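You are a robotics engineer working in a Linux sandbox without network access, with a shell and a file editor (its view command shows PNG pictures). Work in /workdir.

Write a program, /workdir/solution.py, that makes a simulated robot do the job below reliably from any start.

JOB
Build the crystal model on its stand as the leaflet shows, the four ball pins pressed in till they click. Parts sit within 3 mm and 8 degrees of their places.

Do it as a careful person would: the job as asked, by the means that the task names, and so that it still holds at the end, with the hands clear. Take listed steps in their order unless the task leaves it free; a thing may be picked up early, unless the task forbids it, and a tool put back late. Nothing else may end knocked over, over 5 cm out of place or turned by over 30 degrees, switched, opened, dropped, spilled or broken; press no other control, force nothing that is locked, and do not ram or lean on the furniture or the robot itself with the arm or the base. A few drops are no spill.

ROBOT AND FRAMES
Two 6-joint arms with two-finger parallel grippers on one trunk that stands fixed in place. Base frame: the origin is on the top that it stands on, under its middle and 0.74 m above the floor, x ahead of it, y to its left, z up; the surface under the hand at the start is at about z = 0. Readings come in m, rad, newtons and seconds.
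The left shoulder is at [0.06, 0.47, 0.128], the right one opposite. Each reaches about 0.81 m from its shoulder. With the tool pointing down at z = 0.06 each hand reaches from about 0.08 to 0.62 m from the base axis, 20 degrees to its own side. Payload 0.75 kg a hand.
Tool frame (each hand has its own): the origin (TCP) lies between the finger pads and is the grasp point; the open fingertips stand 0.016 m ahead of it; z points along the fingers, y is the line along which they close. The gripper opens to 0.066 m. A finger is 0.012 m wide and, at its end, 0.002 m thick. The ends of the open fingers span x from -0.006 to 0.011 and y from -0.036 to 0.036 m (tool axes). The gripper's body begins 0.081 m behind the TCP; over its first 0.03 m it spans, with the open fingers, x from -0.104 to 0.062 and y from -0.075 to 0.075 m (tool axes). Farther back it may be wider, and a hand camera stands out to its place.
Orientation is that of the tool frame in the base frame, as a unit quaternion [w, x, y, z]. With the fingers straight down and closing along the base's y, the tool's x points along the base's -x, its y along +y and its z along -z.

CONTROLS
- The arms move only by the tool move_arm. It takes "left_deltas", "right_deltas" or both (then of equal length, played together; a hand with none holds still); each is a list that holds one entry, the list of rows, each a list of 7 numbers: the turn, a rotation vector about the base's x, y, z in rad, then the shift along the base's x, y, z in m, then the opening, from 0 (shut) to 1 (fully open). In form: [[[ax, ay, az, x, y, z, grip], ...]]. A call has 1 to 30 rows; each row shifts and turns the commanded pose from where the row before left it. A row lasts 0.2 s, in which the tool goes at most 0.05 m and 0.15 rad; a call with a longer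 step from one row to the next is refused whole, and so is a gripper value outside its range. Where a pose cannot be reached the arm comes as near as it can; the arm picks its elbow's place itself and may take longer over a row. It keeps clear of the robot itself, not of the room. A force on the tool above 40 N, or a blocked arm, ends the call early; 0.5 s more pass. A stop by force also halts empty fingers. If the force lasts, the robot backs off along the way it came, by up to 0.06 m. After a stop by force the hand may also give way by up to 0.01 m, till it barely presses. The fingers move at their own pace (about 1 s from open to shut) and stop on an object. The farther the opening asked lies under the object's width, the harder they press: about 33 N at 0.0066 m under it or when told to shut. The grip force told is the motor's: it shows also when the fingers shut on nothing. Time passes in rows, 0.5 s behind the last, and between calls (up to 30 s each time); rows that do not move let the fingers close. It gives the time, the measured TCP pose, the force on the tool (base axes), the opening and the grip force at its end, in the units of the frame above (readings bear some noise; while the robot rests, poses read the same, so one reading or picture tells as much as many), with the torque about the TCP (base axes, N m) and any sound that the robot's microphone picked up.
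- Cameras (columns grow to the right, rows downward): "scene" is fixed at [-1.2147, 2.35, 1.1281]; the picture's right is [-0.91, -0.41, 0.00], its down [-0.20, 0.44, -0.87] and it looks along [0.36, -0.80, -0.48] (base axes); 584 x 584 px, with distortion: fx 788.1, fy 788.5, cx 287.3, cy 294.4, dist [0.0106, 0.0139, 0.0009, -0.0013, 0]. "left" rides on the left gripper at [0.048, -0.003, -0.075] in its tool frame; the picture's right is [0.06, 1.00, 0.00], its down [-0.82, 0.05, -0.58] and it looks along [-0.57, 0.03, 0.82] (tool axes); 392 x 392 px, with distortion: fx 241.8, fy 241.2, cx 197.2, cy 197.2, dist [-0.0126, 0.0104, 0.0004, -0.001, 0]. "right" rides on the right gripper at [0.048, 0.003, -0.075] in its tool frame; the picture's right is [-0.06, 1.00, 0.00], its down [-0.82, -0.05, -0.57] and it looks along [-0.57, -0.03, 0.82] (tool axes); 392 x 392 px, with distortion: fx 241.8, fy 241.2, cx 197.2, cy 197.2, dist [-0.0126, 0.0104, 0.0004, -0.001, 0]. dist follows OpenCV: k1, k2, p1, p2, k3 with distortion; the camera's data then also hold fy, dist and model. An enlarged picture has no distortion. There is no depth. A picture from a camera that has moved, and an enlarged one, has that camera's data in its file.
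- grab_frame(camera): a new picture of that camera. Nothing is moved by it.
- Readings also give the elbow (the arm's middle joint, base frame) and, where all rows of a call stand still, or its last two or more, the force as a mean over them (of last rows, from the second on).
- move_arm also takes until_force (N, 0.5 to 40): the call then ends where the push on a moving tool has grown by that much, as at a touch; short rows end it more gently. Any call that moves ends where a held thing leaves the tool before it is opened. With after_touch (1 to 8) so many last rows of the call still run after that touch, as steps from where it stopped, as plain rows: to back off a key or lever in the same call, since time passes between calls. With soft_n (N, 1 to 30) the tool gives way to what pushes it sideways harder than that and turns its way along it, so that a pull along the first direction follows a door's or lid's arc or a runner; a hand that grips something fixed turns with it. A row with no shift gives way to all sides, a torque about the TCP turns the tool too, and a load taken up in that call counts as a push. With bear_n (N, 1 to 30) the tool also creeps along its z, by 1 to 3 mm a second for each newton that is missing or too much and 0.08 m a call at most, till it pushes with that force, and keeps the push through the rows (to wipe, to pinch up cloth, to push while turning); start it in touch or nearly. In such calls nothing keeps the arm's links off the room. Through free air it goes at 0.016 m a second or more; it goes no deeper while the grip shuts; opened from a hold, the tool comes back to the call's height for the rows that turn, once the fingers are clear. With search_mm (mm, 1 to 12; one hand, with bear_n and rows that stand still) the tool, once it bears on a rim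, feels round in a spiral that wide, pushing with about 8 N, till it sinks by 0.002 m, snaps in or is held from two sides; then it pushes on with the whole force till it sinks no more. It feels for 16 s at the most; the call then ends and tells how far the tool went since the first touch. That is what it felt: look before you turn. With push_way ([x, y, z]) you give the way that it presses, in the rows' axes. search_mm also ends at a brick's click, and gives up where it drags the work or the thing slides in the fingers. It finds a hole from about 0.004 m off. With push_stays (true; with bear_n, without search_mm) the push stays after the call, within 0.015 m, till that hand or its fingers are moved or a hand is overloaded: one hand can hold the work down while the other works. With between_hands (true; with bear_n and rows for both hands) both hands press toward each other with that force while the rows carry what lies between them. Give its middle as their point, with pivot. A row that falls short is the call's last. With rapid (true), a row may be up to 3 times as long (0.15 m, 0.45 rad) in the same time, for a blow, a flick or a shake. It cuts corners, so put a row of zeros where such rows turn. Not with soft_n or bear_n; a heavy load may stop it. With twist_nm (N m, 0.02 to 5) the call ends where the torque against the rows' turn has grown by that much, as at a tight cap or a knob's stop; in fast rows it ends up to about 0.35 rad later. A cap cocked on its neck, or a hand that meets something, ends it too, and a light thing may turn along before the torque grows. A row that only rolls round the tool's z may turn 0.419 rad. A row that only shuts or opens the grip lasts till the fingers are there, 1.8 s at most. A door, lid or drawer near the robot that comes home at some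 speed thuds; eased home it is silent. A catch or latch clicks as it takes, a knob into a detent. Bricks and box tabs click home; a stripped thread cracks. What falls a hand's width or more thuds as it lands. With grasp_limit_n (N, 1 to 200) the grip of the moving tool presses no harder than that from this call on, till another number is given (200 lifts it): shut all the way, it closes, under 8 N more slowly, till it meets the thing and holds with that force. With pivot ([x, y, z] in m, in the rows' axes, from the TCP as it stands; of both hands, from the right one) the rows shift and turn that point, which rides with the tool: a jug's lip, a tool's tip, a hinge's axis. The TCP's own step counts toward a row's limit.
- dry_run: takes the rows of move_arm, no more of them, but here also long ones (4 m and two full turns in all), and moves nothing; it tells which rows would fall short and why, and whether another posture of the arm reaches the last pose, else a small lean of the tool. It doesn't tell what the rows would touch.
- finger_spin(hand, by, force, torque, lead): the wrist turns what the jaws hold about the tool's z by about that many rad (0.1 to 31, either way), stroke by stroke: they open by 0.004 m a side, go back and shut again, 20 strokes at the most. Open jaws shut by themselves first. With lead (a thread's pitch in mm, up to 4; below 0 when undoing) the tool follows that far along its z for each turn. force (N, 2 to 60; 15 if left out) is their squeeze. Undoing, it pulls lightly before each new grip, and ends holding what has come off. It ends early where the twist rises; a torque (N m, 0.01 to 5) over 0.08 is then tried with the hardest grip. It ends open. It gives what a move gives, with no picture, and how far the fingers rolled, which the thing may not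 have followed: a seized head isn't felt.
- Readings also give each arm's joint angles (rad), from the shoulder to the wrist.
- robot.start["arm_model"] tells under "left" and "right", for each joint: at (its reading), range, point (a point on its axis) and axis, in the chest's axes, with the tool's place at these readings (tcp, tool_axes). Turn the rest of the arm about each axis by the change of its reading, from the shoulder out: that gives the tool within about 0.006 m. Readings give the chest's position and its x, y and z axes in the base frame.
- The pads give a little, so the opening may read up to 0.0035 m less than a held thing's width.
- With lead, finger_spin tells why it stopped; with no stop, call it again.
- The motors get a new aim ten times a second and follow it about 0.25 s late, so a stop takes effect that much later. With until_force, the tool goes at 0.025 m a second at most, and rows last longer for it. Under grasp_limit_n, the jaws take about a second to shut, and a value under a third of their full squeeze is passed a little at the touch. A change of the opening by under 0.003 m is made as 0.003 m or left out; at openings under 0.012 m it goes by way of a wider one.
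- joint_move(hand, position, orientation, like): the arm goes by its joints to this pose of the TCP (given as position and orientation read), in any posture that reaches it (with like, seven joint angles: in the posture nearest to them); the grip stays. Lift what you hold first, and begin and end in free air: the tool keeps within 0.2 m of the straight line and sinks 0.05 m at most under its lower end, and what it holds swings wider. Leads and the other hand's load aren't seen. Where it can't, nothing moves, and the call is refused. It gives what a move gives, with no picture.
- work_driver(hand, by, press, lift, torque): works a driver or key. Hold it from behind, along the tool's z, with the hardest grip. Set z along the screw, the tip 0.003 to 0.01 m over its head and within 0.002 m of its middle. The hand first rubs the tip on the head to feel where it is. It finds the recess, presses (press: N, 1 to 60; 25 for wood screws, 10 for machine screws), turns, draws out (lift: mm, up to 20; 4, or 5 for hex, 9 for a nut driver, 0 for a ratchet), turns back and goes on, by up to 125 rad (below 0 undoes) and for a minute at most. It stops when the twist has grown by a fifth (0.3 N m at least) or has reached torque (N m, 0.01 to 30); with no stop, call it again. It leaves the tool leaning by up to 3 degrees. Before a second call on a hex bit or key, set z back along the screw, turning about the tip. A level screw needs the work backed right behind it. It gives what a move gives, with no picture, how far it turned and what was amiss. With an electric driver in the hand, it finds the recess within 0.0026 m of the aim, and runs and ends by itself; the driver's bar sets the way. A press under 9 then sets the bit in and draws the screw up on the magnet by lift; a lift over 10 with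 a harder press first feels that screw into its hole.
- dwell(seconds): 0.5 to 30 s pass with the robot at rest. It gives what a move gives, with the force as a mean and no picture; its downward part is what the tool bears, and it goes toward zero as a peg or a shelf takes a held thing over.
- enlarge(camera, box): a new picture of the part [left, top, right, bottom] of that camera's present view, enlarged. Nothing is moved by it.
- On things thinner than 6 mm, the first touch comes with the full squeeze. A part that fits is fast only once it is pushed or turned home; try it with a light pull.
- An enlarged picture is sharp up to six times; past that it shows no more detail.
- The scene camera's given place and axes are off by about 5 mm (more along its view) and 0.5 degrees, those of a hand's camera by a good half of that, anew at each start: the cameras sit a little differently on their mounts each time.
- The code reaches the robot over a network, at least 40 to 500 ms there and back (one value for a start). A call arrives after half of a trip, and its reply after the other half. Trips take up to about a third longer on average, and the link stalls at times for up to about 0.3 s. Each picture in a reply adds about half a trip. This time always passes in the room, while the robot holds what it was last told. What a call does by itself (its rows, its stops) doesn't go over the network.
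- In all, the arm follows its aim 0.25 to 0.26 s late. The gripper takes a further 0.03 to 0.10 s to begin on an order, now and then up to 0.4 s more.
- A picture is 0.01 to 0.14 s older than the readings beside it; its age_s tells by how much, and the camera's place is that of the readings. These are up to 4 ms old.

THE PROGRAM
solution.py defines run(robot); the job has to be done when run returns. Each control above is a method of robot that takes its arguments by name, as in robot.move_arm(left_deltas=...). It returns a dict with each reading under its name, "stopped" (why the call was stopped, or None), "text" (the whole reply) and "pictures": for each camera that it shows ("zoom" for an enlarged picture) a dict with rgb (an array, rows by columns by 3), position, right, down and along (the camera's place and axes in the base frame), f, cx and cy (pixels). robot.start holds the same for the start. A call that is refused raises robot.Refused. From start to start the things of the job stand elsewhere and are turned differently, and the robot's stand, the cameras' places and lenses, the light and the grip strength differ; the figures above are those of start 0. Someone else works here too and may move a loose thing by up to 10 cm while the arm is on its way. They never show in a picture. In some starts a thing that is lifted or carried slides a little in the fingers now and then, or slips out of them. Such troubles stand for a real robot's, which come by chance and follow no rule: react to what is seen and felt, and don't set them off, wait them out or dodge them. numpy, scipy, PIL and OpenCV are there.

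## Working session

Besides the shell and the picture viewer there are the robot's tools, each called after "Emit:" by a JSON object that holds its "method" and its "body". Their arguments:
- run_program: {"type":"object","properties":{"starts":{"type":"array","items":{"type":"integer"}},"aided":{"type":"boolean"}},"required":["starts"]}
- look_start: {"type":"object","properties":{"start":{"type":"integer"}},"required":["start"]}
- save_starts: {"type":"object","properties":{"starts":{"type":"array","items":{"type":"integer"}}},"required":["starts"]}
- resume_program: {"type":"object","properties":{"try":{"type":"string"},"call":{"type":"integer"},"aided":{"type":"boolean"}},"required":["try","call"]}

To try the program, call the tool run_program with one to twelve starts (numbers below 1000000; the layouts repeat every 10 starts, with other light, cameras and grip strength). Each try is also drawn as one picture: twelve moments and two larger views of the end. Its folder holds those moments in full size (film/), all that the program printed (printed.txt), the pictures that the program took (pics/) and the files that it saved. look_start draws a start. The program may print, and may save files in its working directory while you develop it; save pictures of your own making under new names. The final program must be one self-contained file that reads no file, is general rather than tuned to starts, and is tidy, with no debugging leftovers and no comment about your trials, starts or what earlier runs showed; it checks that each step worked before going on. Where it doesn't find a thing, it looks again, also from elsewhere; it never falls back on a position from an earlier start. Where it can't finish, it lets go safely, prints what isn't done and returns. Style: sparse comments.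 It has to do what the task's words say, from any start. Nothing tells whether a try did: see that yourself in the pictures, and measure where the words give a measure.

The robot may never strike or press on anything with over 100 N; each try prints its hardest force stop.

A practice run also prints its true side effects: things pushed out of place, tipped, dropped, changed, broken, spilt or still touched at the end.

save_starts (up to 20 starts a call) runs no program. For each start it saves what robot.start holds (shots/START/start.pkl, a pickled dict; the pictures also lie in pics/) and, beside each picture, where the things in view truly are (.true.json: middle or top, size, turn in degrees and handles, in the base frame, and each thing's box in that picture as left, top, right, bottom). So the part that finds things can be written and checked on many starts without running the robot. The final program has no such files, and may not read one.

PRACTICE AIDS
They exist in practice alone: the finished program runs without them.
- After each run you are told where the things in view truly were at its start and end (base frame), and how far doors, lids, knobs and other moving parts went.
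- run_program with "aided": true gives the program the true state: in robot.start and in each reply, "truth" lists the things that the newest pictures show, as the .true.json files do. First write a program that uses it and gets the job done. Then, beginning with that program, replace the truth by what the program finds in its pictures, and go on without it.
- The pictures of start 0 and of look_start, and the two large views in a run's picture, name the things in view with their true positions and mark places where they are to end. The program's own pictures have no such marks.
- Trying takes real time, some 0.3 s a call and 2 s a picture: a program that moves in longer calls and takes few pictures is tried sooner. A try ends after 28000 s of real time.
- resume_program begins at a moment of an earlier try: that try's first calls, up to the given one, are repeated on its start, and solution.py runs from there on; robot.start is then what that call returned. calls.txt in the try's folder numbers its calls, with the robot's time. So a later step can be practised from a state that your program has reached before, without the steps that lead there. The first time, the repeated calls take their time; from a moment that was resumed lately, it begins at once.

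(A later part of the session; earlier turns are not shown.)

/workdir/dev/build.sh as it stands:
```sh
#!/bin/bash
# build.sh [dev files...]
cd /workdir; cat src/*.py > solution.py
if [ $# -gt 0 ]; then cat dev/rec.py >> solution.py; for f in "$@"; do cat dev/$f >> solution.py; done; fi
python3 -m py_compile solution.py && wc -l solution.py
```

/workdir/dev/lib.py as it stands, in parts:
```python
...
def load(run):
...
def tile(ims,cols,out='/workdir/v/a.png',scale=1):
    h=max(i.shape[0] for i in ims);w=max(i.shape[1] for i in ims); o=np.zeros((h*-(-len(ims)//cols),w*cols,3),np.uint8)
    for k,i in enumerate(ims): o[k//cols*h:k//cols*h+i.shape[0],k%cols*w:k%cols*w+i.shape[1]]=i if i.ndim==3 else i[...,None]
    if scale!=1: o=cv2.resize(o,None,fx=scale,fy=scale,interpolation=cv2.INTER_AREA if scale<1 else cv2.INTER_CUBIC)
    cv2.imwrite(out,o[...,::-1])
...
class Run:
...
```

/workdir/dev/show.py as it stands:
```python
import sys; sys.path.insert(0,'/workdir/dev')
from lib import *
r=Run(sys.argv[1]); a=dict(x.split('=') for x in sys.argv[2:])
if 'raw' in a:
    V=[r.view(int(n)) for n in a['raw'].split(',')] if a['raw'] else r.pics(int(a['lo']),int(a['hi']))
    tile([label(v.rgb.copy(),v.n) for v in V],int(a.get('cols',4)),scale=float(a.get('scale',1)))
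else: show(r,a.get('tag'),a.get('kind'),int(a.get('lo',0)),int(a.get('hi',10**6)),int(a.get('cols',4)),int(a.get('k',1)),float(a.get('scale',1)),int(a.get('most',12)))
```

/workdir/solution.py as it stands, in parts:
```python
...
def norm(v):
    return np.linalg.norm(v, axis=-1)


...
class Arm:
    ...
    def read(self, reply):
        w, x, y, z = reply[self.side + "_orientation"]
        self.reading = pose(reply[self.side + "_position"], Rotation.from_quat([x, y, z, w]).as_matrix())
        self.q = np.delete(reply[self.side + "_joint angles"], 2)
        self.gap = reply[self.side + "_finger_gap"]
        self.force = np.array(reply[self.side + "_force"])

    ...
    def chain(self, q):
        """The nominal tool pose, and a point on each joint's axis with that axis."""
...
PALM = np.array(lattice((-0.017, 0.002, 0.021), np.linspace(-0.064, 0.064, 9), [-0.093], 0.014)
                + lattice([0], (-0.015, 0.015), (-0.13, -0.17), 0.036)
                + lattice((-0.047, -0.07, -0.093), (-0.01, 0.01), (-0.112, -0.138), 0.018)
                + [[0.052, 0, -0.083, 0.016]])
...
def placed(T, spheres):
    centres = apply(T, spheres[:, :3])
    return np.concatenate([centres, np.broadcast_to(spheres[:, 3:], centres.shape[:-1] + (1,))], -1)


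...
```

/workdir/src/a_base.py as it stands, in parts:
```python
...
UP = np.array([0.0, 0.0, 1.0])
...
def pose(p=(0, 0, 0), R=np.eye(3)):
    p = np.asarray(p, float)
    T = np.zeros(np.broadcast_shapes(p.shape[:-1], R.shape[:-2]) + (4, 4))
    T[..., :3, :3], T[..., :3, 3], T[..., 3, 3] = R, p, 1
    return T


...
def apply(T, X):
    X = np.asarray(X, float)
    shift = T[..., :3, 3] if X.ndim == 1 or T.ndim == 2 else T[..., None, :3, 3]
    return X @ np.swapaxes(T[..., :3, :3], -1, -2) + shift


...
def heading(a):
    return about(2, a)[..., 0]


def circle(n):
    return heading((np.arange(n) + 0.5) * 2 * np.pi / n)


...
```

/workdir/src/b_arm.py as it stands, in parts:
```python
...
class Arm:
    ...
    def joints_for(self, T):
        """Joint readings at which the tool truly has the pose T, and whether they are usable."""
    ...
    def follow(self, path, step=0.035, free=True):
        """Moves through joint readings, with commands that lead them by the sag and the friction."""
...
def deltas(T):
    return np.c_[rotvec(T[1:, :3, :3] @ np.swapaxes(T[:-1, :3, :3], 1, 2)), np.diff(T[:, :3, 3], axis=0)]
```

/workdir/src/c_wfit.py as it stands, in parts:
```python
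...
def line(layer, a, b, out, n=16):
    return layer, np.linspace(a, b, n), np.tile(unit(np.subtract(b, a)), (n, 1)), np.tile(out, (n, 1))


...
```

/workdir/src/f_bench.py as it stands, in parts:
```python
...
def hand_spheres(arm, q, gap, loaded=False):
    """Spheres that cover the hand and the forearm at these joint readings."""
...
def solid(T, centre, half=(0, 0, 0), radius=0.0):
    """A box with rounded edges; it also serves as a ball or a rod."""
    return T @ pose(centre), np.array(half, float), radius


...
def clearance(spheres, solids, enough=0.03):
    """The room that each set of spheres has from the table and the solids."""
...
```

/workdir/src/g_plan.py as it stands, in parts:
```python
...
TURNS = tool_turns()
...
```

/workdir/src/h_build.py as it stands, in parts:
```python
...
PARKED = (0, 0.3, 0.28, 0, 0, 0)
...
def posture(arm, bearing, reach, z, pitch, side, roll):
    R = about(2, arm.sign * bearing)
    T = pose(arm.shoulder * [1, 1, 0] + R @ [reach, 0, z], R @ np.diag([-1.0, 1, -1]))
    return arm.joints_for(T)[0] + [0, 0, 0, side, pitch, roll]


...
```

Emit:
{"method": "run_program", "body": {"starts": [41,44,47,48]}}

```text
start 41: the program ran to its end; ended at 599 s after 291 calls; force stops 0; side effects: none; picture: runs/011_start41/film.png
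truly, at the start (base frame, m): crystal model stand middle [0.294, -0.039, 0.075], turned -172.0 degrees; green bead middle [0.253, 0.255, 0.025], turned 5.0 degrees; green bead middle [0.321, 0.427, 0.016], turned 127.0 degrees; green bead middle [0.097, 0.351, 0.016], turned -171.0 degrees; green bead middle [0.349, 0.168, 0.025], turned 155.0 degrees; red bead middle [0.097, 0.125, 0.014], turned -130.0 degrees; green bead middle [0.409, 0.21, 0.025], turned 115.0 degrees; green bead middle [0.488, 0.041, 0.017], turned -15.0 degrees; green bead middle [0.24, 0.068, 0.017], turned -9.0 degrees; green bead middle [0.409, 0.117, 0.025], turned 26.0 degrees; red bead middle [0.341, 0.337, 0.023], turned -49.0 degrees; grey spindle bead middle [0.394, 0.36, 0.045], turned 31.0 degrees; black spacer tube middle [0.248, -0.257, 0.039], turned -91.0 degrees; black spacer tube middle [0.308, -0.258, 0.039], turned -91.0 degrees; black spacer tube middle [0.368, -0.258, 0.039], turned -91.0 degrees; black spacer tube middle [0.428, -0.259, 0.039], turned -91.0 degrees
truly, at the end (base frame, m): crystal model stand middle [0.254, 0.049, 0.089], turned 60.0 degrees; green bead middle [0.097, 0.351, 0.016], turned -171.0 degrees; green bead middle [0.349, 0.169, 0.025], turned 155.0 degrees; red bead middle [0.097, 0.125, 0.014], turned -130.0 degrees; green bead middle [0.409, 0.211, 0.025], turned 115.0 degrees; green bead middle [0.488, 0.041, 0.017], turned -15.0 degrees; green bead middle [0.409, 0.118, 0.025], turned 26.0 degrees; grey spindle bead middle [0.395, 0.361, 0.045], turned 30.0 degrees; black spacer tube middle [0.248, -0.257, 0.039], turned -91.0 degrees; black spacer tube middle [0.308, -0.258, 0.039], turned -91.0 degrees; black spacer tube middle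 [0.368, -0.258, 0.039], turned -91.0 degrees; black spacer tube middle [0.428, -0.259, 0.039], turned -91.0 degrees; white square frame middle [0.391, -0.394, 0.021], turned -91.0 degrees; red ball pin middle [0.195, -0.436, 0.01], turned -135.0 degrees; red ball pin middle [0.279, 0.094, 0.086], turned 50.0 degrees; red ball pin middle [0.144, -0.253, 0.01], turned -179.0 degrees
Traceback (most recent call last):
  File "solution.py", line 1799, in run
    try: main(b)
         ~~~~^^^
  File "solution.py", line 1832, in main
    b.build()
    ~~~~~~~^^
  File "solution.py", line 1764, in build
    raise Halt("gave up")
<run_path>.Halt: gave up

fitted 6 cpu 41 wall 571 halts 15

start 44: the program ran to its end; ended at 232 s after 123 calls; force stops 0; side effects: cm pin1 is still touched; picture: runs/011_start44/film.png
truly, at the start (base frame, m): crystal model stand middle [0.355, 0.057, 0.075], turned 33.0 degrees; green bead middle [0.101, 0.23, 0.016], turned 64.0 degrees; green bead middle [0.277, 0.42, 0.025], turned 5.0 degrees; green bead middle [0.26, 0.247, 0.025], turned -90.0 degrees; green bead middle [0.489, 0.355, 0.025], turned 93.0 degrees; red bead middle [0.26, 0.309, 0.023], turned -90.0 degrees; green bead middle [0.442, 0.216, 0.025], turned -96.0 degrees; green bead middle [0.325, 0.247, 0.025], turned -90.0 degrees; red bead middle [0.306, 0.479, 0.014], turned -4.0 degrees; grey spindle bead middle [0.366, 0.302, 0.045], turned -27.0 degrees; black spacer tube middle [0.255, -0.16, 0.039], turned -90.0 degrees; black spacer tube middle [0.315, -0.16, 0.039], turned -90.0 degrees; black spacer tube middle [0.375, -0.16, 0.039], turned -90.0 degrees; black spacer tube middle [0.435, -0.16, 0.039], turned -90.0 degrees;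 white square frame middle [0.402, -0.295, 0.021], turned -90.0 degrees; red ball pin middle [0.173, -0.315, 0.01], turned -64.0 degrees
truly, at the end (base frame, m): crystal model stand middle [0.355, 0.057, 0.076], turned 33.0 degrees; green bead middle [0.101, 0.23, 0.016], turned 64.0 degrees; green bead middle [0.277, 0.42, 0.025], turned 5.0 degrees; green bead middle [0.26, 0.247, 0.025], turned -90.0 degrees; green bead middle [0.489, 0.355, 0.025], turned 93.0 degrees; red bead middle [0.26, 0.309, 0.023], turned -90.0 degrees; green bead middle [0.442, 0.216, 0.025], turned -96.0 degrees; green bead middle [0.325, 0.247, 0.025], turned -90.0 degrees; green bead middle [0.476, 0.435, 0.025], turned 81.0 degrees; green bead middle [0.479, 0.296, 0.025], turned -79.0 degrees; red bead middle [0.306, 0.479, 0.014], turned -4.0 degrees; grey spindle bead middle [0.366, 0.302, 0.045], turned -27.0 degrees; black spacer tube middle [0.255, -0.16, 0.039], turned -90.0 degrees; black spacer tube middle [0.315, -0.16, 0.039], turned -90.0 degrees; black spacer tube middle [0.435, -0.16, 0.039], turned -90.0 degrees; white square frame middle [0.402, -0.295, 0.021], turned -90.0 degrees
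Traceback (most recent call last):
  File "solution.py", line 1799, in run
    try: main(b)
         ~~~~^^^
  File "solution.py", line 1832, in main
    b.build()
    ~~~~~~~^^
  File "solution.py", line 1764, in build
    raise Halt("gave up")
<run_path>.Halt: gave up

fitted 6 cpu 40 wall 260 halts 15

start 47: the program ran to its end; ended at 312 s after 168 calls; force stops 0; side effects: cm pin0 is still touched; picture: runs/011_start47/film.png
truly, at the start (base frame, m): crystal model stand middle [0.237, 0.072, 0.075], turned 113.0 degrees; green bead middle [0.093, 0.25, 0.016], turned 131.0 degrees; green bead middle [0.204, 0.497, 0.016], turned 143.0 degrees; green bead middle [0.23, 0.363, 0.025], turned 130.0 degrees; green bead middle [0.287, 0.418, 0.025], turned -7.0 degrees; red bead middle [0.044, 0.34, 0.014], turned -174.0 degrees; green bead middle [0.301, 0.226, 0.025], turned 178.0 degrees; green bead middle [0.457, 0.229, 0.025], turned -45.0 degrees; green bead middle [0.383, 0.5, 0.016], turned -16.0 degrees; green bead middle [0.38, 0.247, 0.025], turned -102.0 degrees; red bead middle [0.324, 0.339, 0.023], turned -22.0 degrees; grey spindle bead middle [0.471, 0.396, 0.045], turned 25.0 degrees; black spacer tube middle [0.255, -0.16, 0.039], turned -90.0 degrees; black spacer tube middle [0.315, -0.16, 0.039], turned -90.0 degrees; black spacer tube middle [0.375, -0.16, 0.039], turned -90.0 degrees; black spacer tube middle [0.435, -0.16, 0.039], turned -90.0 degrees
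truly, at the end (base frame, m): crystal model stand middle [0.236, 0.07, 0.076], turned 111.0 degrees; green bead middle [0.093, 0.25, 0.016], turned 131.0 degrees; green bead middle [0.204, 0.497, 0.016], turned 143.0 degrees; green bead middle [0.23, 0.363, 0.025], turned 130.0 degrees; green bead middle [0.287, 0.418, 0.025], turned -7.0 degrees; red bead middle [0.044, 0.34, 0.014], turned -174.0 degrees; green bead middle [0.301, 0.226, 0.025], turned 178.0 degrees; green bead middle [0.457, 0.229, 0.025], turned -45.0 degrees; green bead middle [0.383, 0.5, 0.016], turned -16.0 degrees; green bead middle [0.38, 0.247, 0.025], turned -102.0 degrees; red bead middle [0.324, 0.339, 0.023], turned -22.0 degrees; grey spindle bead middle [0.471, 0.396, 0.045], turned 25.0 degrees; black spacer tube middle [0.255, -0.16, 0.039], turned -90.0 degrees; black spacer tube middle [0.315, -0.16, 0.039], turned -90.0 degrees; black spacer tube middle [0.375, -0.16, 0.039], turned -90.0 degrees; black spacer tube middle [0.435, -0.16, 0.039], turned -90.0 degrees
Traceback (most recent call last):
  File "solution.py", line 1799, in run
    try: main(b)
         ~~~~^^^
  File "solution.py", line 1832, in main
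    b.build()
    ~~~~~~~^^
  File "solution.py", line 1764, in build
    raise Halt("gave up")
<run_path>.Halt: gave up

fitted 6 cpu 43 wall 338 halts 15

start 48: the program ran to its end; ended at 225 s after 119 calls; force stops 0; side effects: cm pin1 is still touched; picture: runs/011_start48/film.png
truly, at the start (base frame, m): crystal model stand middle [0.38, 0.062, 0.075], turned 178.0 degrees; green bead middle [0.063, 0.32, 0.016], turned -76.0 degrees; green bead middle [0.176, 0.226, 0.016], turned 125.0 degrees; green bead middle [0.342, 0.287, 0.025], turned 97.0 degrees; red bead middle [0.199, 0.498, 0.014], turned 4.0 degrees; green bead middle [0.48, 0.271, 0.025], turned -165.0 degrees; green bead middle [0.511, 0.343, 0.017], turned -98.0 degrees; green bead middle [0.437, 0.152, 0.017], turned 135.0 degrees; green bead middle [0.483, 0.454, 0.025], turned 68.0 degrees; red bead middle [0.273, 0.171, 0.014], turned -12.0 degrees; grey spindle bead middle [0.351, 0.203, 0.036], turned 67.0 degrees; black spacer tube middle [0.255, -0.16, 0.039], turned -90.0 degrees; black spacer tube middle [0.315, -0.16, 0.039], turned -90.0 degrees; black spacer tube middle [0.375, -0.16, 0.039], turned -90.0 degrees; black spacer tube middle [0.435, -0.16, 0.039], turned -90.0 degrees; white square frame middle [0.4, -0.295, 0.021], turned -90.0 degrees
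truly, at the end (base frame, m): crystal model stand middle [0.38, 0.062, 0.075], turned 178.0 degrees; green bead middle [0.063, 0.32, 0.016], turned -76.0 degrees; green bead middle [0.221, 0.336, 0.025], turned 5.0 degrees; green bead middle [0.176, 0.226, 0.016], turned 125.0 degrees; green bead middle [0.342, 0.287, 0.025], turned 97.0 degrees; red bead middle [0.199, 0.498, 0.014], turned 4.0 degrees; green bead middle [0.48, 0.271, 0.025], turned -165.0 degrees; green bead middle [0.511, 0.343, 0.017], turned -98.0 degrees; green bead middle [0.437, 0.152, 0.017], turned 135.0 degrees; green bead middle [0.483, 0.454, 0.025], turned 68.0 degrees; red bead middle [0.273, 0.171, 0.014], turned -12.0 degrees; grey spindle bead middle [0.351, 0.203, 0.036], turned 67.0 degrees; black spacer tube middle [0.255, -0.16, 0.039], turned -90.0 degrees; black spacer tube middle [0.315, -0.16, 0.039], turned -90.0 degrees; black spacer tube middle [0.375, -0.16, 0.039], turned -90.0 degrees; black spacer tube middle [0.435, -0.16, 0.039], turned -90.0 degrees
Traceback (most recent call last):
  File "solution.py", line 1799, in run
    try: main(b)
         ~~~~^^^
  File "solution.py", line 1832, in main
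    b.build()
    ~~~~~~~^^
  File "solution.py", line 1764, in build
    raise Halt("gave up")
<run_path>.Halt: gave up

fitted 6 cpu 40 wall 247 halts 15
```

```bash
cd /workdir; for s in 41 44 47 48; do echo "#### $s"; sed -n '/align/,$p' runs/011_start$s/notes.txt | grep -v 'stock\|bore\|last look' | awk '{k=$2$3$4; if(k==p2&&0)next; p2=p1;p1=k; print}' | cut -c1-170 | head -$([ $s = 41 ] && echo 62 || ([ $s = 47 ] && echo 42 || echo 18)); done
```

```text
#### 41
79 align [-19.63 -4.58 -12.78]
79 red ball [0.34 0.34 0.02] 0.0715
79 red ball [0.09 0.12 0.01] -0.0107
79 red ball [ 0.28 -0.41 0.02] 0.237
79 red ball [ 0.32 -0.31 0.02] 0.158
79 red ball [ 0.16 -0.28 0.01] 0.242
79 red ball [ 0.18 -0.41 0.02] 0.259
79 ==== ball pin 4
83 shaft [ 0.88 -0.46 0.13] 0.311
83 inspect ball pin [ 315.25 -312.99 23.25] [ 0.88 -0.46 0.13] 0.745
83 plan right 2.76 1.77 lean 37.3 [-0.71 0. -0.7 ] [3. 0. 9.] 0.048 [ 0.3 -0.09 0.09] 0
89 gripped 27.4 [ 4.99 0.76 -1.88 -0.77 0.51 -0.53]
91 hold 1 0.613 [ 8.02 -8.89 -8.14 -0.26 -0.18 -2.53]
94 hold 0.724 0.671 [-4.24 11.32 4.4 -0.27 0.2 0.77]
95 hover stand 0.629 97 {'brass': 17, 'wood': 26, 'light': 18} [ 0.3 0.09 -0.62 0.14 -0.52 0.62]
99 hold 0.828 0.658 [-1.31 14.89 1.45 -0.05 -0.39 0.27]
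99 entered [[ 0.43 -1.06 -5.06]] [1.6 0.6 9.1]
99 lever [ 0. 0.43 0.29 -0.12 -0.04 -0. ] flex [ 0. -0.12 2.64 -0.88 -4.58 3.55]
101 press 0 F [ 0.8 1.5 10.3] tau [ 0.29 -4.08 -3.03 1.39 0.65 0.08] lag [-0.51 4.04 3.79 -2.39 -6.85 -5.08] ball [0.43 1.32 5.8 ]
102 press 6 F [ 1.8 2.4 12.5] tau [ 0.11 -5.14 -4.14 1.85 0.5 0.04] lag [ 1.49 11.33 8.45 -15.45 -5.41 -0.09] ball [0.49 1.29 5.16]
103 press 12 F [ 3.2 3.5 16.7] tau [-0.2 -7.05 -5.93 2.6 0.36 0.02] lag [ 1.49 18.63 12.11 -25.51 -4.96 5.9 ] ball [0.32 1.04 4.04]
104 CALL None ['heard: snap']
104 press 18 F [ 5.9 5.7 19.4] tau [-0.65 -8.38 -7.79 3.15 -0.13 -0.07] lag [ 3.49 20.92 14.77 -29.57 -3.52 10.89] ball [ 0.34 -0.84 -0.14]
105 press 24 F [ 5.7 6.4 22.1] tau [-0.65 -9.56 -8.66 3.57 -0.22 0.04] lag [ -0.51 28.22 15.43 -37.63 0.93 3.88] ball [-1.17 -1.21 -2.57]
106 press 30 F [ 4.6 9.6 15.5] tau [ 0.44 -6.95 -7.22 3.16 -0.56 0.06] lag [ -1.51 21.52 13.09 -37.68 8.37 5.87] ball [ -2.55 -3.98 -13.27]
107 press 36 F [ 2. 9.7 18. ] tau [ 1.31 -8.01 -7.38 3.5 -0.1 0.06] lag [ -0.51 28.81 20.75 -45.74 3.82 5.86] ball [ -2.47 -4.77 -13.58]
108 CALL stopped in row 2 (right hand): the held thing left the tool; the commanded pose is now the measured one ['stopped in row 2 (right hand): the held thing left the 
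108 HALT the right arm was stopped: stopped in row 2 (right hand): the held thing left the tool; the commanded pose is now the measured one
114 red ball [ 0.29 -0.09 0.09] 0.397
114 ==== ball pin 4
118 shaft [-0.03 0.01 1. ] 0.371
118 inspect ball pin [292.71 -91.78 90.65] [-0.03 0.01 1. ] 0.977
118 plan right 0.248 0.0388 lean 9.02 [-0.13 0. -0.99] [3. 0. 3.] 0.048 [ 0.3 -0.09 0.09] 0
130 gripped 24.1 [-8.69 6.79 -8.59 0.03 0.6 -6.41]
132 HALT the fingers missed the ball pin
132 ==== ball pin 4
136 shaft [ 0.47 -0.87 0.14] 0.412
136 inspect ball pin [ 156.52 -281.12 15.31] [ 0.47 -0.87 0.14] 1
136 plan right 2.58 1.63 lean 37.3 [-0.7 -0. -0.71] [3. 0. 9.] 0.048 [ 0.24 -0.05 0.09] 0
140 CALL None ["right hand out of reach, approached as far as the arm can: row 4 (row 4: the arm would meet the robot's body; short by 0.005 m and 0.0 rad)"]
141 CALL None ["right hand out of reach, approached as far as the arm can: row 3 (row 3: the arm would meet the robot's body; short by 0.005 m and 0.0 rad)"]
141 HALT the right arm fell short
141 ==== ball pin 4
145 shaft [ 0.1 -0.98 0.14] 0.483
145 inspect ball pin [ 284.85 -414.4 24.99] [ 0.1 -0.98 0.14] 0.861
145 plan right 6.01 4.66 lean 29.1 [-0.8 0. -0.6] [3. 0. 9.] 0.039 [ 0.34 -0.03 0.09] 0
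152 gripped 27.7 [-0.97 6.07 -2.36 0.08 0.62 -0.66]
154 hold 0.929 0.49 [-4.42 18.61 5.93 -0.04 -0.33 -1.15]
156 hold 0.852 0.525 [ 64.46 -5.01 -89.77 0.3 0.61 -1.34]
157 hover stand 0.226 84 {'brass': 1, 'wood': 6, 'light': 12} [-0.53 0.29 -2.97 0.72 -0.72 -0.79]
159 stand 0.97 99 {'brass': 46, 'wood': 41, 'light': 9} [ 0.04 -1.94 -61.19 0.3 -3.43 -0.23]
159 HALT the stand was not where it had been
159 ==== ball pin 4
160 hold 0.893 0.486 [ -1.97 -12.37 0.53 0.81 -0.4 -0.85]
162 hold 0.963 0.544 [ 1.45 10.08 -0.23 -0.41 0.05 0.76]
163 hover stand 0.738 65 {'brass': 13, 'wood': 26, 'light': 9} [-0.31 0.31 -0.54 -0.78 -0.28 0.11]
167 hold 0.893 0.564 [ 4.35 7.2 -4.72 -0.24 0.06 0.1 ]
167 entered [[ 0.56 -0.67 -4.1 ]] [-1. 1.7 8.6]
167 lever [ 0. 0.44 0.29 0.13 -0.07 0. ] flex [ 0. -0.12 2.64 -0.88 -4.58 3.55]
169 press 0 F [-0.4 3.7 8.2] tau [ 0.67 -3.57 -3.27 -1.37 0.2 0.06] lag [ 2.28 11.39 2.25 5.89 4.57 1.65] ball [1.24 2.66 6.97]
170 press 6 F [ 0.2 0.5 10.8] tau [ 0.28 -5.02 -3.49 -1.6 0.39 0.16] lag [ -0.72 17.74 1.7 23.62 4.22 -14.35] ball [-0.31 1.9 4.63]
171 press 12 F [ 0.1 11. 17.1] tau [ 1.95 -7.7 -7.95 -3.32 -0.4 0.12] lag [ -0.72 23.1 7.15 32.34 2.88 -14.34] ball [-0.54 2.17 3.32]
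#### 44
78 align [ 0.67 -8.44 -14.58]
78 red ball [0.32 0.47 0.01] 0.105
78 red ball [ 0.29 -0.28 0.02] 0.152
78 red ball [ 0.24 -0.42 0.02] 0.189
78 red ball [ 0.32 -0.31 0.02] 0.205
78 red ball [ 0.19 -0.3 0.01] 0.219
78 ==== ball pin 4
82 shaft [ 0.8 -0.55 -0.24] 0.402
82 inspect ball pin [ 286.34 -277.9 24.64] [ 0.8 -0.55 -0.24] 0.844
82 plan right 14.1 12.9 lean 19.6 [-0.99 -0. 0.17] [ 3. 0. 13.5] 0.039 [0.11 0. 0.01] 0
88 gripped 28.2 [-1.02 2.22 -4.96 -0.37 -0.63 -0.29]
90 hold 0.725 0.346 [ -2.85 -428.59 -16.76 -0.76 0.05 0.04]
91 hold 0.725 0.359 [ -4.7 -596.76 -27.61 -0.82 0.08 0.09]
91 HALT the ball pin could not be made out in the fingers
91 ==== ball pin 4
92 hold 0.775 0.341 [ -2.78 -419.07 -16.33 -0.79 0.06 0.15]
93 hold 0.775 0.357 [ -5.96 -711.83 -35.05 -0.79 0.08 0.01]
93 HALT the ball pin could not be made out in the fingers
#### 47
79 align [-6.66 0.1 6.41]
79 red ball [0.33 0.34 0.02] 0.0595
79 red ball [0.05 0.34 0.01] 0.0889
79 red ball [ 0.31 -0.46 0.02] 0.256
79 red ball [ 0.3 -0.27 0.02] 0.214
79 red ball [ 0.16 -0.25 0.02] 0.202
79 red ball [ 0.18 -0.33 0.01] 0.235
79 ==== ball pin 4
83 shaft [-1. 0.02 0.04] 0.327
83 inspect ball pin [ 160.23 -252.8 16.22] [-1. 0.02 0.04] 1
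83 plan right 2.94 1.69 lean 37.1 [-0.78 0. -0.63] [3. 0. 9.] 0.048 [0.26 0.02 0.09] 0
90 gripped 28.1 [-3.07 2.49 -2.89 0.08 -0.08 0.11]
91 CALL stopped in row 6 (right hand): the held thing left the tool; the commanded pose is now the measured one ['stopped in row 6 (right hand): the held thing left the t
91 HALT the right arm was stopped: stopped in row 6 (right hand): the held thing left the tool; the commanded pose is now the measured one
97 red ball [ 0.16 -0.26 0.02] 0.247
97 ==== ball pin 4
101 shaft [-0.99 -0.07 0.15] 0.306
101 inspect ball pin [ 159.89 -255.33 15.75] [-0.99 -0.07 0.15] 1
101 plan right 2.67 1.71 lean 36.5 [-0.71 0. -0.71] [ 3. -0. 9.] 0.048 [0.26 0.02 0.09] 0
107 gripped 27.5 [ 5.15 0.54 -4.08 -0.11 -0.03 -0.33]
109 hold 0.967 0.587 [-11.91 125.75 11.92 0.59 0.22 -0.21]
111 hold 0.741 0.523 [-1.61 6.81 1.89 0.29 0.06 0.03]
112 hover stand 0.746 71 {'brass': 18, 'wood': 26, 'light': 9} [ 0.13 0.29 0.48 0.09 -0.18 0.35]
115 hold 0.889 0.512 [-3.15 32.08 3.1 -0.23 -0.17 0.66]
115 entered [[ 0.29 0.68 -4.05]] [0.9 0.6 6.1]
115 lever [ 0. 0.51 0.32 -0.14 -0.04 -0. ] flex [ 0. 0.11 3.39 1.39 -3.44 -0.18]
117 press 0 F [1. 2.2 8.4] tau [ 0.16 -4.21 -3.13 1.35 0.3 -0.03] lag [-3.65 4.38 5.01 1.52 -2.31 -4.98] ball [-0.39 2.18 6.76]
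118 press 6 F [-0.3 2.3 11.4] tau [ 0.53 -5.98 -4.14 1.75 0.25 -0.13] lag [ -1.65 13.33 10.73 -12.72 -2.84 4.02] ball [-0.37 1.77 5.35]
119 press 12 F [ 6.4 6.2 14.7] tau [-1.76 -7.8 -7.02 2.77 -0.73 -0.14] lag [ 0.35 20.28 12.44 -25.97 -0.37 9.02] ball [0.11 0.62 2.35]
120 CALL None ['heard: snap']
120 press 18 F [ 8.7 9.3 20.5] tau [ -2.19 -10.79 -9.78 3.61 -1.1 -0.21] lag [ 0.35 26.23 20.16 -35.21 -2.9 6.02] ball [ 0.08 -0.15 0.04]
121 press 24 F [ 7.3 9. 23.3] tau [ -1.99 -12.25 -10.42 4.41 -0.92 0.04] lag [ 0.35 35.18 26.88 -45.45 -3.43 -0.98] ball [-0.67 -0.79 -0.58]
122 CALL stopped in row 2 (right hand): the held thing left the tool; the commanded pose is now the measured one ['stopped in row 2 (right hand): the held thing left the 
122 HALT the right arm was stopped: stopped in row 2 (right hand): the held thing left the tool; the commanded pose is now the measured one
128 red ball [0.26 0.02 0.09] 0.352
128 ==== ball pin 4
132 shaft [ 0.22 -0.97 0.14] 0.5
132 inspect ball pin [ 297.79 -266.66 24.75] [ 0.22 -0.97 0.14] 0.975
132 plan right 7.09 6.42 lean 21.8 [-0.96 0. -0.29] [ 3. 0. 11.5] 0.048 [ 0.08 -0.09 0.01] 0
138 gripped 27.8 [ 0.79 3.26 -0.61 -0.7 0.41 -0.49]
140 hold 1 0.366 [ 2.55 -208.51 -8.45 -0.24 -0.28 -0.12]
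143 hold 0.96 0.337 [-12.37 143.17 25.18 0.12 0.39 -0.38]
#### 48
79 align [ 4.46 9.36 23.19]
79 red ball [0.28 0.17 0.01] 0.0255
79 red ball [0.2 0.5 0.01] 0.0717
79 red ball [ 0.26 -0.21 0.09] 0.275
79 red ball [ 0.23 -0.23 0.02] 0.208
79 red ball [ 0.19 -0.18 0.01] 0.24
79 red ball [ 0.2 -0.38 0.01] 0.204
79 ==== ball pin 4
83 shaft [0.91 0.4 0.13] 0.46
83 inspect ball pin [ 185.52 -175.12 15.7 ] [0.91 0.4 0.13] 1
83 plan right 1.77 1.39 lean 11.2 [-0.97 0. -0.25] [3. 0. 9.] 0.048 [0.13 0. 0.01] 0
89 gripped 27.9 [ 1.54 -1.4 1.69 -0.2 -0.24 -0.85]
91 hold 0.781 0.352 [ -4.3 152. 16.31 -0.31 -0.26 -0.69]
92 hold 0.933 0.331 [ 15.49 -986.12 -58.81 -0.51 -0.33 -0.41]
92 HALT the ball pin could not be made out in the fingers
92 ==== ball pin 4
93 hold 0.839 0.352 [ -4.61 159.44 17.48 -0.43 -0.29 -0.66]
94 hold 0.933 0.332 [ 18.12 -1133.6 -68.78 -0.5 -0.35 -0.51]
```

```bash
cd /workdir; grep -h CALL runs/011*/notes.txt | cut -d' ' -f2- | cut -c1-200| sort | uniq -c | sort -rn | head; cat > dev/t.py <<'EOF'
import sys; sys.path.insert(0,'/workdir/dev')
from lib import *
rows=[]
for name in ('011_start41','011_start44','011_start47','011_start48','010_start40'):
    r=Run(name)
    for n,(nm,kw,rep) in enumerate(r.log):
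        if nm!='move_arm': continue
        a=r.arms['left' if 'left_deltas' in kw else 'right']; a.read(rep)
        T,pts,_=a.chain(a.q); S=placed(T,PALM); 
        d=norm(S[:,:2]-a.shoulder[:2]); dz=(S[:,2]-.128).clip(0); c=np.hypot(d,dz)-S[:,3]; k=c.argmin()
        up=np.linspace(pts[1],pts[2],20); cu=(norm(S[:,None,:3]-up)-S[:,3:]).min()
        rows.append((c[k],cu,name,n,'body' in rep['text'],PALM[k,:3],S[k,2],norm(T[:2,3]-a.shoulder[:2]),a.q))
for x in sorted(rows,key=lambda x:x[0])[:8]: print(*[np.round(v,3) if not isinstance(v,str) else v for v in x])
print()
for x in sorted(rows,key=lambda x:x[1])[:6]: print(*[np.round(v,3) if not isinstance(v,str) else v for v in x])
EOF
python3 dev/t.py; grep -rl dry_run runs/*/solution.py | head -3
```

```text
      4 CALL None ["right hand out of reach, approached as far as the arm can: row 3 (row 3: the arm would meet the robot's body; short by 0.004 m and 0.0 rad)"]
      3 CALL None ["right hand out of reach, approached as far as the arm can: row 4 (row 4: the arm would meet the robot's body; short by 0.005 m and 0.0 rad)"]
      3 CALL None ["right hand out of reach, approached as far as the arm can: row 17 (row 17: the arm would meet the robot's body; short by 0.005 m and 0.0 rad)"]
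      2 CALL stopped in row 2 (right hand): the held thing left the tool; the commanded pose is now the measured one ['stopped in row 2 (right hand): the held thing left the tool; the commanded pose is now th
      2 CALL None ['heard: snap']
      2 CALL None ["right hand out of reach, approached as far as the arm can: row 3 (row 3: the arm would meet the robot's body; short by 0.005 m and 0.0 rad)"]
      2 CALL None ["right hand out of reach, approached as far as the arm can: row 2 (row 2: the arm would meet the robot's body; short by 0.007 m and 0.0 rad)"]
      2 CALL None ["right hand out of reach, approached as far as the arm can: row 2 (row 2: the arm would meet the robot's body; short by 0.006 m and 0.0 rad)"]
      1 CALL stopped in row 6 (right hand): the held thing left the tool; the commanded pose is now the measured one ['stopped in row 6 (right hand): the held thing left the tool; the commanded pose is now th
      1 CALL None ["right hand out of reach, approached as far as the arm can: row 3 (row 3: the arm would meet the robot's body; short by 0.006 m and 0.0 rad)"]Traceback (most recent call last):
  File "/workdir/dev/t.py", line 13, in <module>
    for x in sorted(rows,key=lambda x:x[0])[:8]: print(*[np.round(v,3) if not isinstance(v,str) else v for v in x])
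                                                         ~~~~~~~~^^^^^
    return _wrapfunc(a, 'round', decimals=decimals, out=out)
    return _wrapit(obj, method, *args, **kwds)
    result = getattr(arr, method)(*args, **kwds)
numpy._core._exceptions._UFuncOutputCastingError: Cannot cast ufunc 'multiply' output from dtype('float64') to dtype('bool') with casting rule 'same_kind'
```

```bash
cd /workdir; cat > dev/t.py <<'EOF'
import sys; sys.path.insert(0,'/workdir/dev')
from lib import *
np.set_printoptions(precision=3)
rows=[]
for name in ('011_start41','011_start44','011_start47','011_start48','010_start40'):
    r=Run(name)
    for n,(nm,kw,rep) in enumerate(r.log):
        if nm!='move_arm': continue
        a=r.arms['left' if 'left_deltas' in kw else 'right']; a.read(rep)
        T,pts,_=a.chain(a.q); S=np.r_[placed(T,PALM),np.c_[np.linspace(pts[3],pts[2],10),[.04]*10]]
        d=norm(S[:,:2]-a.shoulder[:2]); dz=(S[:,2]-.128).clip(0); c=np.hypot(d,dz)-S[:,3]
        m=norm(S[:,:2]-[-.005,0])-S[:,3]; k=m.argmin()
        rows.append((c.min(),m[k],name,n,int('body' in rep['text']),k,S[k,:3],T[:3,3]))
for key in (0,1):
    for x in sorted(rows,key=lambda x:x[key])[:4+10*key]: print(*[np.round(v,3) if not isinstance(v,str) else v for v in x])
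    print()
EOF
python3 dev/t.py; python3 dev/show.py 011_start41 raw=134,136 cols=2; python3 - <<'EOF'
import cv2
a=cv2.imread('/workdir/v/a.png'); b=cv2.imread('/workdir/start0/pics/000_scene.png')[150:400,330:580]; b=cv2.resize(b,(392,392),interpolation=cv2.INTER_CUBIC)
import numpy as np; cv2.imwrite('/workdir/v/a.png',np.hstack([a,b]))
EOF
```

```text
0.091 0.419 010_start40 308 0 43 [0.197 0.386 0.123] [0.23  0.43  0.042]
0.092 0.42 010_start40 312 0 43 [0.199 0.386 0.11 ] [0.232 0.43  0.029]
0.093 0.421 010_start40 311 0 43 [0.199 0.386 0.111] [0.233 0.43  0.03 ]
0.094 0.423 010_start40 309 0 43 [0.2   0.388 0.111] [0.234 0.432 0.03 ]

0.266 0.027 011_start47 77 0 44 [ 0.059 -0.021  0.378] [0.135 0.028 0.201]
0.266 0.034 011_start41 39 0 45 [0.067 0.015 0.374] [ 0.163 -0.05   0.202]
0.266 0.048 011_start41 32 0 44 [0.07  0.046 0.364] [ 0.177 -0.022  0.209]
0.266 0.057 011_start47 70 0 9 [ 0.066 -0.008  0.268] [0.162 0.008 0.21 ]
0.266 0.058 011_start47 38 0 28 [0.046 0.08  0.348] [0.12  0.078 0.194]
0.243 0.068 011_start47 142 0 18 [ 0.045 -0.064  0.165] [ 0.083 -0.101  0.063]
0.251 0.068 010_start40 411 0 26 [0.056 0.055 0.092] [ 0.106 -0.008  0.011]
0.251 0.069 010_start40 410 0 26 [0.056 0.056 0.092] [ 0.107 -0.007  0.01 ]
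0.239 0.069 010_start40 398 0 8 [ 0.05  -0.062  0.109] [ 0.109 -0.017  0.022]
0.239 0.069 010_start40 397 0 8 [ 0.05  -0.062  0.109] [ 0.109 -0.017  0.022]
0.253 0.069 010_start40 412 0 26 [0.057 0.056 0.129] [ 0.109 -0.007  0.048]
0.266 0.07 011_start41 77 0 44 [ 0.089 -0.058  0.373] [ 0.185 -0.05   0.199]
0.239 0.071 010_start40 396 0 8 [ 0.052 -0.063  0.115] [ 0.111 -0.02   0.027]
0.243 0.071 010_start40 399 0 8 [ 0.052 -0.064  0.146] [ 0.112 -0.024  0.057]
```

```bash
cd /workdir; cat > dev/t.py <<'EOF'
import sys; sys.path.insert(0,'/workdir/dev')
from lib import *
np.set_printoptions(precision=2)
rows=[]
for name in ('011_start41','011_start44','011_start47','011_start48','010_start40'):
    r=Run(name)
    for n,(nm,kw,rep) in enumerate(r.log):
        if nm!='move_arm': continue
        a=r.arms['left' if 'left_deltas' in kw else 'right']; a.read(rep)
        if 'out of reach' in rep['text']: print(name,n,a.side,len(kw[a.side+'_deltas'][0]),a.q,a.reading[:3,3],[l for l in rep['text'].split('\n') if 'reach' in l][0][58:130])
        elif a.q[4]>1.8: rows.append(a.q)
print(np.array(sorted(rows,key=lambda q:-q[4])[:16]))
print(r.log[0][2]['arm_model']['right']['range'])
EOF
python3 dev/t.py
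```

```text
011_start41 140 right 8 [ 0.34 -0.17  2.68  0.82  1.    0.8 ] [ 0.17 -0.3   0.04]  row 4 (row 4: the arm would meet the robot's body; short by 0.005 m and
011_start41 141 right 9 [ 0.34 -0.17  2.68  0.82  1.    0.8 ] [ 0.17 -0.3   0.04]  row 3 (row 3: the arm would meet the robot's body; short by 0.005 m and
011_start41 217 right 19 [ 1.26 -0.17  2.53 -0.47  1.37 -0.33] [ 0.18 -0.38  0.07]  row 16 (row 16: the arm would meet the robot's body; short by 0.004 m a
011_start41 219 right 9 [ 1.26 -0.17  2.53 -0.48  1.37 -0.33] [ 0.18 -0.38  0.07]  row 2 (row 2: the arm would meet the robot's body; short by 0.007 m and
011_start41 228 right 8 [ 0.34 -0.18  2.68  0.83  1.01  0.79] [ 0.17 -0.3   0.04]  row 3 (row 3: the arm would meet the robot's body; short by 0.004 m and
011_start41 229 right 10 [ 0.33 -0.17  2.69  0.83  1.02  0.77] [ 0.16 -0.3   0.04]  row 3 (row 3: the arm would meet the robot's body; short by 0.004 m and
011_start41 235 right 20 [ 1.26 -0.18  2.52 -0.46  1.39 -0.34] [ 0.18 -0.38  0.07]  row 17 (row 17: the arm would meet the robot's body; short by 0.005 m a
011_start41 237 right 9 [ 1.26 -0.17  2.52 -0.46  1.38 -0.34] [ 0.18 -0.38  0.07]  row 2 (row 2: the arm would meet the robot's body; short by 0.007 m and
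011_start41 246 right 8 [ 0.34 -0.18  2.68  0.82  1.    0.79] [ 0.17 -0.3   0.04]  row 4 (row 4: the arm would meet the robot's body; short by 0.005 m and
011_start41 247 right 9 [ 0.34 -0.18  2.68  0.82  1.    0.79] [ 0.17 -0.3   0.04]  row 3 (row 3: the arm would meet the robot's body; short by 0.005 m and
011_start41 255 right 9 [ 1.25 -0.16  2.53 -0.46  1.37 -0.33] [ 0.18 -0.38  0.07]  row 2 (row 2: the arm would meet the robot's body; short by 0.006 m and
011_start41 264 right 8 [ 0.33 -0.18  2.69  0.82  1.01  0.78] [ 0.17 -0.3   0.04]  row 3 (row 3: the arm would meet the robot's body; short by 0.004 m and
011_start41 265 right 10 [ 0.32 -0.18  2.69  0.82  1.02  0.78] [ 0.16 -0.3   0.04]  row 3 (row 3: the arm would meet the robot's body; short by 0.004 m and
011_start41 271 right 20 [ 1.26 -0.17  2.52 -0.46  1.39 -0.33] [ 0.18 -0.38  0.07]  row 17 (row 17: the arm would meet the robot's body; short by 0.005 m a
011_start41 273 right 9 [ 1.25 -0.17  2.52 -0.46  1.38 -0.34] [ 0.18 -0.38  0.07]  row 2 (row 2: the arm would meet the robot's body; short by 0.006 m and
011_start41 282 right 8 [ 0.33 -0.18  2.68  0.83  1.01  0.78] [ 0.17 -0.3   0.04]  row 4 (row 4: the arm would meet the robot's body; short by 0.005 m and
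011_start41 283 right 9 [ 0.33 -0.17  2.69  0.83  1.01  0.77] [ 0.17 -0.3   0.04]  row 3 (row 3: the arm would meet the robot's body; short by 0.006 m and
011_start41 289 right 20 [ 1.26 -0.18  2.52 -0.46  1.38 -0.35] [ 0.18 -0.38  0.07]  row 17 (row 17: the arm would meet the robot's body; short by 0.005 m a
011_start41 291 right 9 [ 1.24 -0.18  2.53 -0.46  1.38 -0.35] [ 0.18 -0.38  0.07]  row 2 (row 2: the arm would meet the robot's body; short by 0.004 m and
[[ 0.59 -0.46  1.9  -0.    2.   -0.3 ]
 [ 0.61 -0.45  1.9   0.    2.   -0.29]
 [ 0.6  -0.45  1.9  -0.    1.99 -0.29]
 [ 0.6  -0.46  1.9   0.    1.99 -0.3 ]
 [ 0.6  -0.46  1.9   0.    1.99 -0.3 ]
 [ 0.59 -0.45  1.9  -0.    1.99 -0.3 ]
 [ 0.61 -0.45  1.9   0.    1.99 -0.29]
 [ 0.59 -0.46  1.91 -0.    1.99 -0.31]
 [ 0.6  -0.45  1.9  -0.    1.99 -0.3 ]
 [ 0.6  -0.45  1.9   0.    1.99 -0.29]
 [ 1.2  -0.39  1.92  0.    1.87  0.4 ]
 [ 1.2  -0.4   1.92  0.01  1.87  0.41]
 [ 1.2  -0.4   1.92  0.    1.86  0.4 ]
 [ 1.2  -0.39  1.92  0.    1.86  0.4 ]
 [ 1.2  -0.4   1.92  0.    1.86  0.4 ]
 [ 1.2  -0.39  1.92  0.    1.86  0.4 ]]
[[-3.05433, 3.05433], [-1.81514, 1.22173], [0.0, 0.0], [0.03491, 3.10669], [-3.05433, 3.05433], [-1.8326, 2.19911], [-3.05433, 3.05433]]
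```

```bash
cd /workdir; cat > dev/x_dry.py <<'EOF'
def main(b):
    arm = b.arms[1]; rng = np.random.default_rng(1); out = []
    b.arms[0].follow([posture(b.arms[0], *PARKED)])
    arm.follow([posture(arm, 0.7, 0.3, 0.25, 0, 0, 0)])
    while len(out) < 700:
        R = TURNS[rng.integers(len(TURNS))]
        if len(out) % 3:
            p = arm.shoulder * [1, 1, 0] + heading(rng.uniform(0, 1.6)) * rng.uniform(0.11, 0.24) + UP * rng.uniform(0.015, 0.12)
        else:
            p = np.array([rng.uniform(0.03, 0.17), rng.uniform(-0.16, 0.1), rng.uniform(0.015, 0.25)])
        q, ok = arm.joints_for(pose(p, R))
        if not ok or clearance(hand_spheres(arm, q, 0.066), b.bench.fixtures + [solid(pose(arm.shoulder * [1, 1, 0]), (0, 0, 0.07), (0, 0, 0.05), 0.07)]) < 0.002: continue
        rows = deltas(arm.chain(np.linspace(arm.command, q, 20))[0])
        r = b.robot.r.dry_run(right_deltas=[[[*map(float, row), 1.0] for row in rows]])
        out.append((q, r['text']))
    print(list(r), {t[:200] for _, t in out[:6]})
    pickle.dump(out, open('dry.pkl', 'wb'))
EOF
dev/build.sh x_dry.py
```

```text
1824 solution.py
```

Emit:
{"method": "run_program", "body": {"starts": [0], "aided": true}}

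```text
start 0: the program ran to its end; ended at 311 s after 702 calls; force stops 0; side effects: none; picture: runs/012_start0/film.png
truly, at the start (base frame, m): crystal model stand middle [0.304, 0.068, 0.075], turned 99.0 degrees; green bead middle [0.069, 0.31, 0.016], turned 148.0 degrees; green bead middle [0.231, 0.428, 0.025], turned -65.0 degrees; green bead middle [0.382, 0.257, 0.025], turned -173.0 degrees; red bead middle [0.273, 0.278, 0.023], turned -146.0 degrees; green bead middle [0.289, 0.382, 0.025], turned -72.0 degrees; green bead middle [0.278, 0.171, 0.017], turned 127.0 degrees; green bead middle [0.424, 0.419, 0.025], turned -177.0 degrees; green bead middle [0.438, 0.36, 0.025], turned 71.0 degrees; red bead middle [0.435, 0.253, 0.023], turned -136.0 degrees; grey spindle bead middle [0.499, 0.363, 0.036], turned 85.0 degrees; black spacer tube middle [0.255, -0.16, 0.039], turned -90.0 degrees; black spacer tube middle [0.315, -0.16, 0.039], turned -90.0 degrees; black spacer tube middle [0.375, -0.16, 0.039], turned -90.0 degrees; black spacer tube middle [0.435, -0.16, 0.039], turned -90.0 degrees; white square frame middle [0.4, -0.295, 0.021], turned -90.0 degrees
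truly, at the end (base frame, m): crystal model stand middle [0.304, 0.068, 0.075], turned 99.0 degrees; green bead middle [0.069, 0.31, 0.016], turned 148.0 degrees; green bead middle [0.231, 0.428, 0.025], turned -65.0 degrees; green bead middle [0.382, 0.257, 0.025], turned -173.0 degrees; red bead middle [0.273, 0.278, 0.023], turned -146.0 degrees; green bead middle [0.289, 0.382, 0.025], turned -72.0 degrees; green bead middle [0.278, 0.171, 0.017], turned 127.0 degrees; green bead middle [0.424, 0.419, 0.025], turned -177.0 degrees; green bead middle [0.438, 0.36, 0.025], turned 71.0 degrees; red bead middle [0.435, 0.253, 0.023], turned -136.0 degrees; grey spindle bead middle [0.499, 0.363, 0.036], turned 85.0 degrees; black spacer tube middle [0.255, -0.16, 0.039], turned -90.0 degrees; black spacer tube middle [0.315, -0.16, 0.039], turned -90.0 degrees; black spacer tube middle [0.375, -0.16, 0.039], turned -90.0 degrees; black spacer tube middle [0.435, -0.16, 0.039], turned -90.0 degrees; white square frame middle [0.4, -0.295, 0.021], turned -90.0 degrees
['stopped', 'text', 'every row is in reach', 'truth', 'pictures'] {'every row is in reach'}
fitted 0 cpu 2 wall 226 halts 0
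```

```bash
cd /workdir; cat > dev/t.py <<'EOF'
import sys,re; sys.path.insert(0,'/workdir/dev')
from lib import *
from collections import Counter
np.set_printoptions(precision=3)
r=Run('012_start0'); a=r.arms['right']; D=pickle.load(open(r.dir+'/dry.pkl','rb'))
print(Counter(re.sub(r'[-\d.]+','#',t)[:170] for q,t in D).most_common(4))
q=np.array([d[0] for d in D]+[[0.34,-0.17,2.68,0.82,1.,0.8],[1.26,-0.17,2.53,-0.47,1.37,-0.33]]); bad=np.array(['every row' not in d[1] for d in D]+[True]*2); print(bad.sum())
T,pts,_=a.chain(q); near=norm(T[:,:2,3]-a.shoulder[:2])<.25
print('base',near.sum(),bad[near].sum(),'mast',(~near).sum(),bad[~near].sum())
S=placed(T,PALM); d=norm(S[...,:2]-a.shoulder[:2]); c=np.hypot(d,(S[...,2]-.128).clip(0))-S[...,3]
for i in np.flatnonzero(bad&near)[np.argsort(-c.min(1)[bad&near])][:12]: print('bad',c[i].min().round(3),PALM[c[i].argmin()],S[i,c[i].argmin(),2].round(3),q[i])
for i in np.flatnonzero(~bad&near)[np.argsort(c.min(1)[~bad&near])][:6]: print('ok',c[i].min().round(3),PALM[c[i].argmin()],S[i,c[i].argmin(),2].round(3),q[i])
EOF
python3 dev/t.py
```

```text
[('every row is in reach', 633), ("right hand would fall short: row # (row #: the arm would meet the robot's body; short by # m and # rad; no clear posture reaches the last pose from here; it does with the", 25), ("right hand would fall short: row #, #, # (row #: the arm would meet the robot's body; short by # m and # rad; no clear posture reaches the last pose from here)", 18), ("right hand would fall short: row #, # (row #: the arm would meet the robot's body; short by # m and # rad; no clear posture reaches the last pose from here)", 11)]
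69
base 468 69 mast 234 0
bad 0.156 [ 0.052  0.    -0.083  0.016] 0.176 [ 0.129 -0.008  2.341  0.183  1.581  0.318]
bad 0.152 [-0.093  0.01  -0.112  0.018] 0.217 [ 0.663 -0.01   2.372  0.006  1.57  -2.743]
bad 0.148 [-0.017  0.064 -0.093  0.014] 0.169 [ 0.918  0.062  2.361 -0.184  1.493 -1.872]
bad 0.139 [ 0.021  0.064 -0.093  0.014] 0.166 [-0.118  0.054  2.392  0.195  1.469 -1.264]
bad 0.138 [ 0.052  0.    -0.083  0.016] 0.185 [ 0.229 -0.076  2.37  -0.116  1.63   0.27 ]
bad 0.13 [ 0.052  0.    -0.083  0.016] 0.185 [ 0.859 -0.131  2.434  0.325  1.572 -0.052]
bad 0.127 [ 0.021  0.064 -0.093  0.014] 0.172 [ 0.894 -0.058  2.426  0.066  1.422 -1.232]
bad 0.127 [ 0.021  0.064 -0.093  0.014] 0.173 [ 0.307 -0.111  2.442 -0.1    1.454 -0.696]
bad 0.125 [-0.017  0.064 -0.093  0.014] 0.188 [ 0.999 -0.266  2.471  0.009  1.436 -2.407]
bad 0.121 [-0.017 -0.064 -0.093  0.014] 0.159 [ 0.949 -0.116  2.487 -0.092  1.416  2.565]
bad 0.12 [ 0.052  0.    -0.083  0.016] 0.125 [ 1.768  0.068  2.463 -0.14   1.393  0.541]
bad 0.117 [-0.093  0.01  -0.112  0.018] 0.175 [ 1.141 -0.052  2.473 -0.168  1.355 -2.434]
ok 0.071 [-0.017  0.064 -0.093  0.014] 0.151 [ 1.24  -0.316  2.671 -0.652  1.349 -1.042]
ok 0.071 [ 0.052  0.    -0.083  0.016] 0.14 [-0.788 -0.489  2.683  0.519  1.396 -1.26 ]
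ok 0.074 [-0.093 -0.01  -0.112  0.018] 0.157 [ 1.157 -0.248  2.621 -0.67   1.138 -2.627]
ok 0.074 [ 0.052  0.    -0.083  0.016] 0.129 [ 0.357 -0.781  2.82   0.547  0.9   -0.469]
ok 0.074 [-0.093  0.01  -0.112  0.018] 0.167 [ 1.868 -0.324  2.613 -0.461  1.362 -2.105]
ok 0.075 [ 0.021  0.064 -0.093  0.014] 0.204 [-0.15  -0.848  2.611  0.169  1.341 -1.494]
```

```bash
cd /workdir; cat >> dev/t.py <<'EOF'
print()
res=[]
for s0 in (0.01,0,-.01,-.02,-.03,-.045,-.06):
  for z0,z1 in ((0,0),(.02,.02),(.04,.04),(0,.04),(0,.06),(0,.08),(0,.128),(.06,.06)):
    for dx in (-.02,0,.02):
      X=apply(T,np.linspace(s0,-.2,30)[:,None]*UP)-a.shoulder*[1,1,0]-[dx,0,0]
      for nm,d in (('cyl',np.hypot(norm(X[...,:2]),X[...,2]-X[...,2].clip(z0,z1))),('box',np.hypot(norm((np.abs(X[...,:2])-.1).clip(0)),X[...,2]-X[...,2].clip(z0,z1)))):
        d=d.min(1); thr=d[bad].max(); res.append(((d[~bad]<thr).sum(),nm,s0,z0,z1,dx,round(thr,3)))
print(*sorted(res)[:5],sep='\n')
im=np.zeros((500,1000,3),np.uint8)
for t,b in zip(T,bad):
    p=t[:3,3]-a.shoulder*[1,1,0]; e=p-.015*t[:3,2]; col=(255,60,60) if b else (60,200,60)
    for f in (lambda p:(int(p[0]*1800+40),int(460-p[1]*1800)),lambda p:(int(500+(norm(p[:2])-.09)*3000),int(480-p[2]*3000))):
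        cv2.circle(im,f(p),2,col,-1); cv2.line(im,f(p),f(e),col)
tile([im],1)
EOF
python3 dev/t.py | tail -5
```

```text
(np.int64(105), 'cyl', -0.06, 0, 0, 0, np.float64(0.219))
(np.int64(117), 'box', -0.045, 0, 0.06, 0, np.float64(0.085))
(np.int64(117), 'box', -0.045, 0.06, 0.06, 0, np.float64(0.085))
(np.int64(119), 'box', -0.045, 0, 0.08, 0, np.float64(0.075))
(np.int64(119), 'cyl', -0.06, 0.02, 0.02, 0, np.float64(0.209))
```

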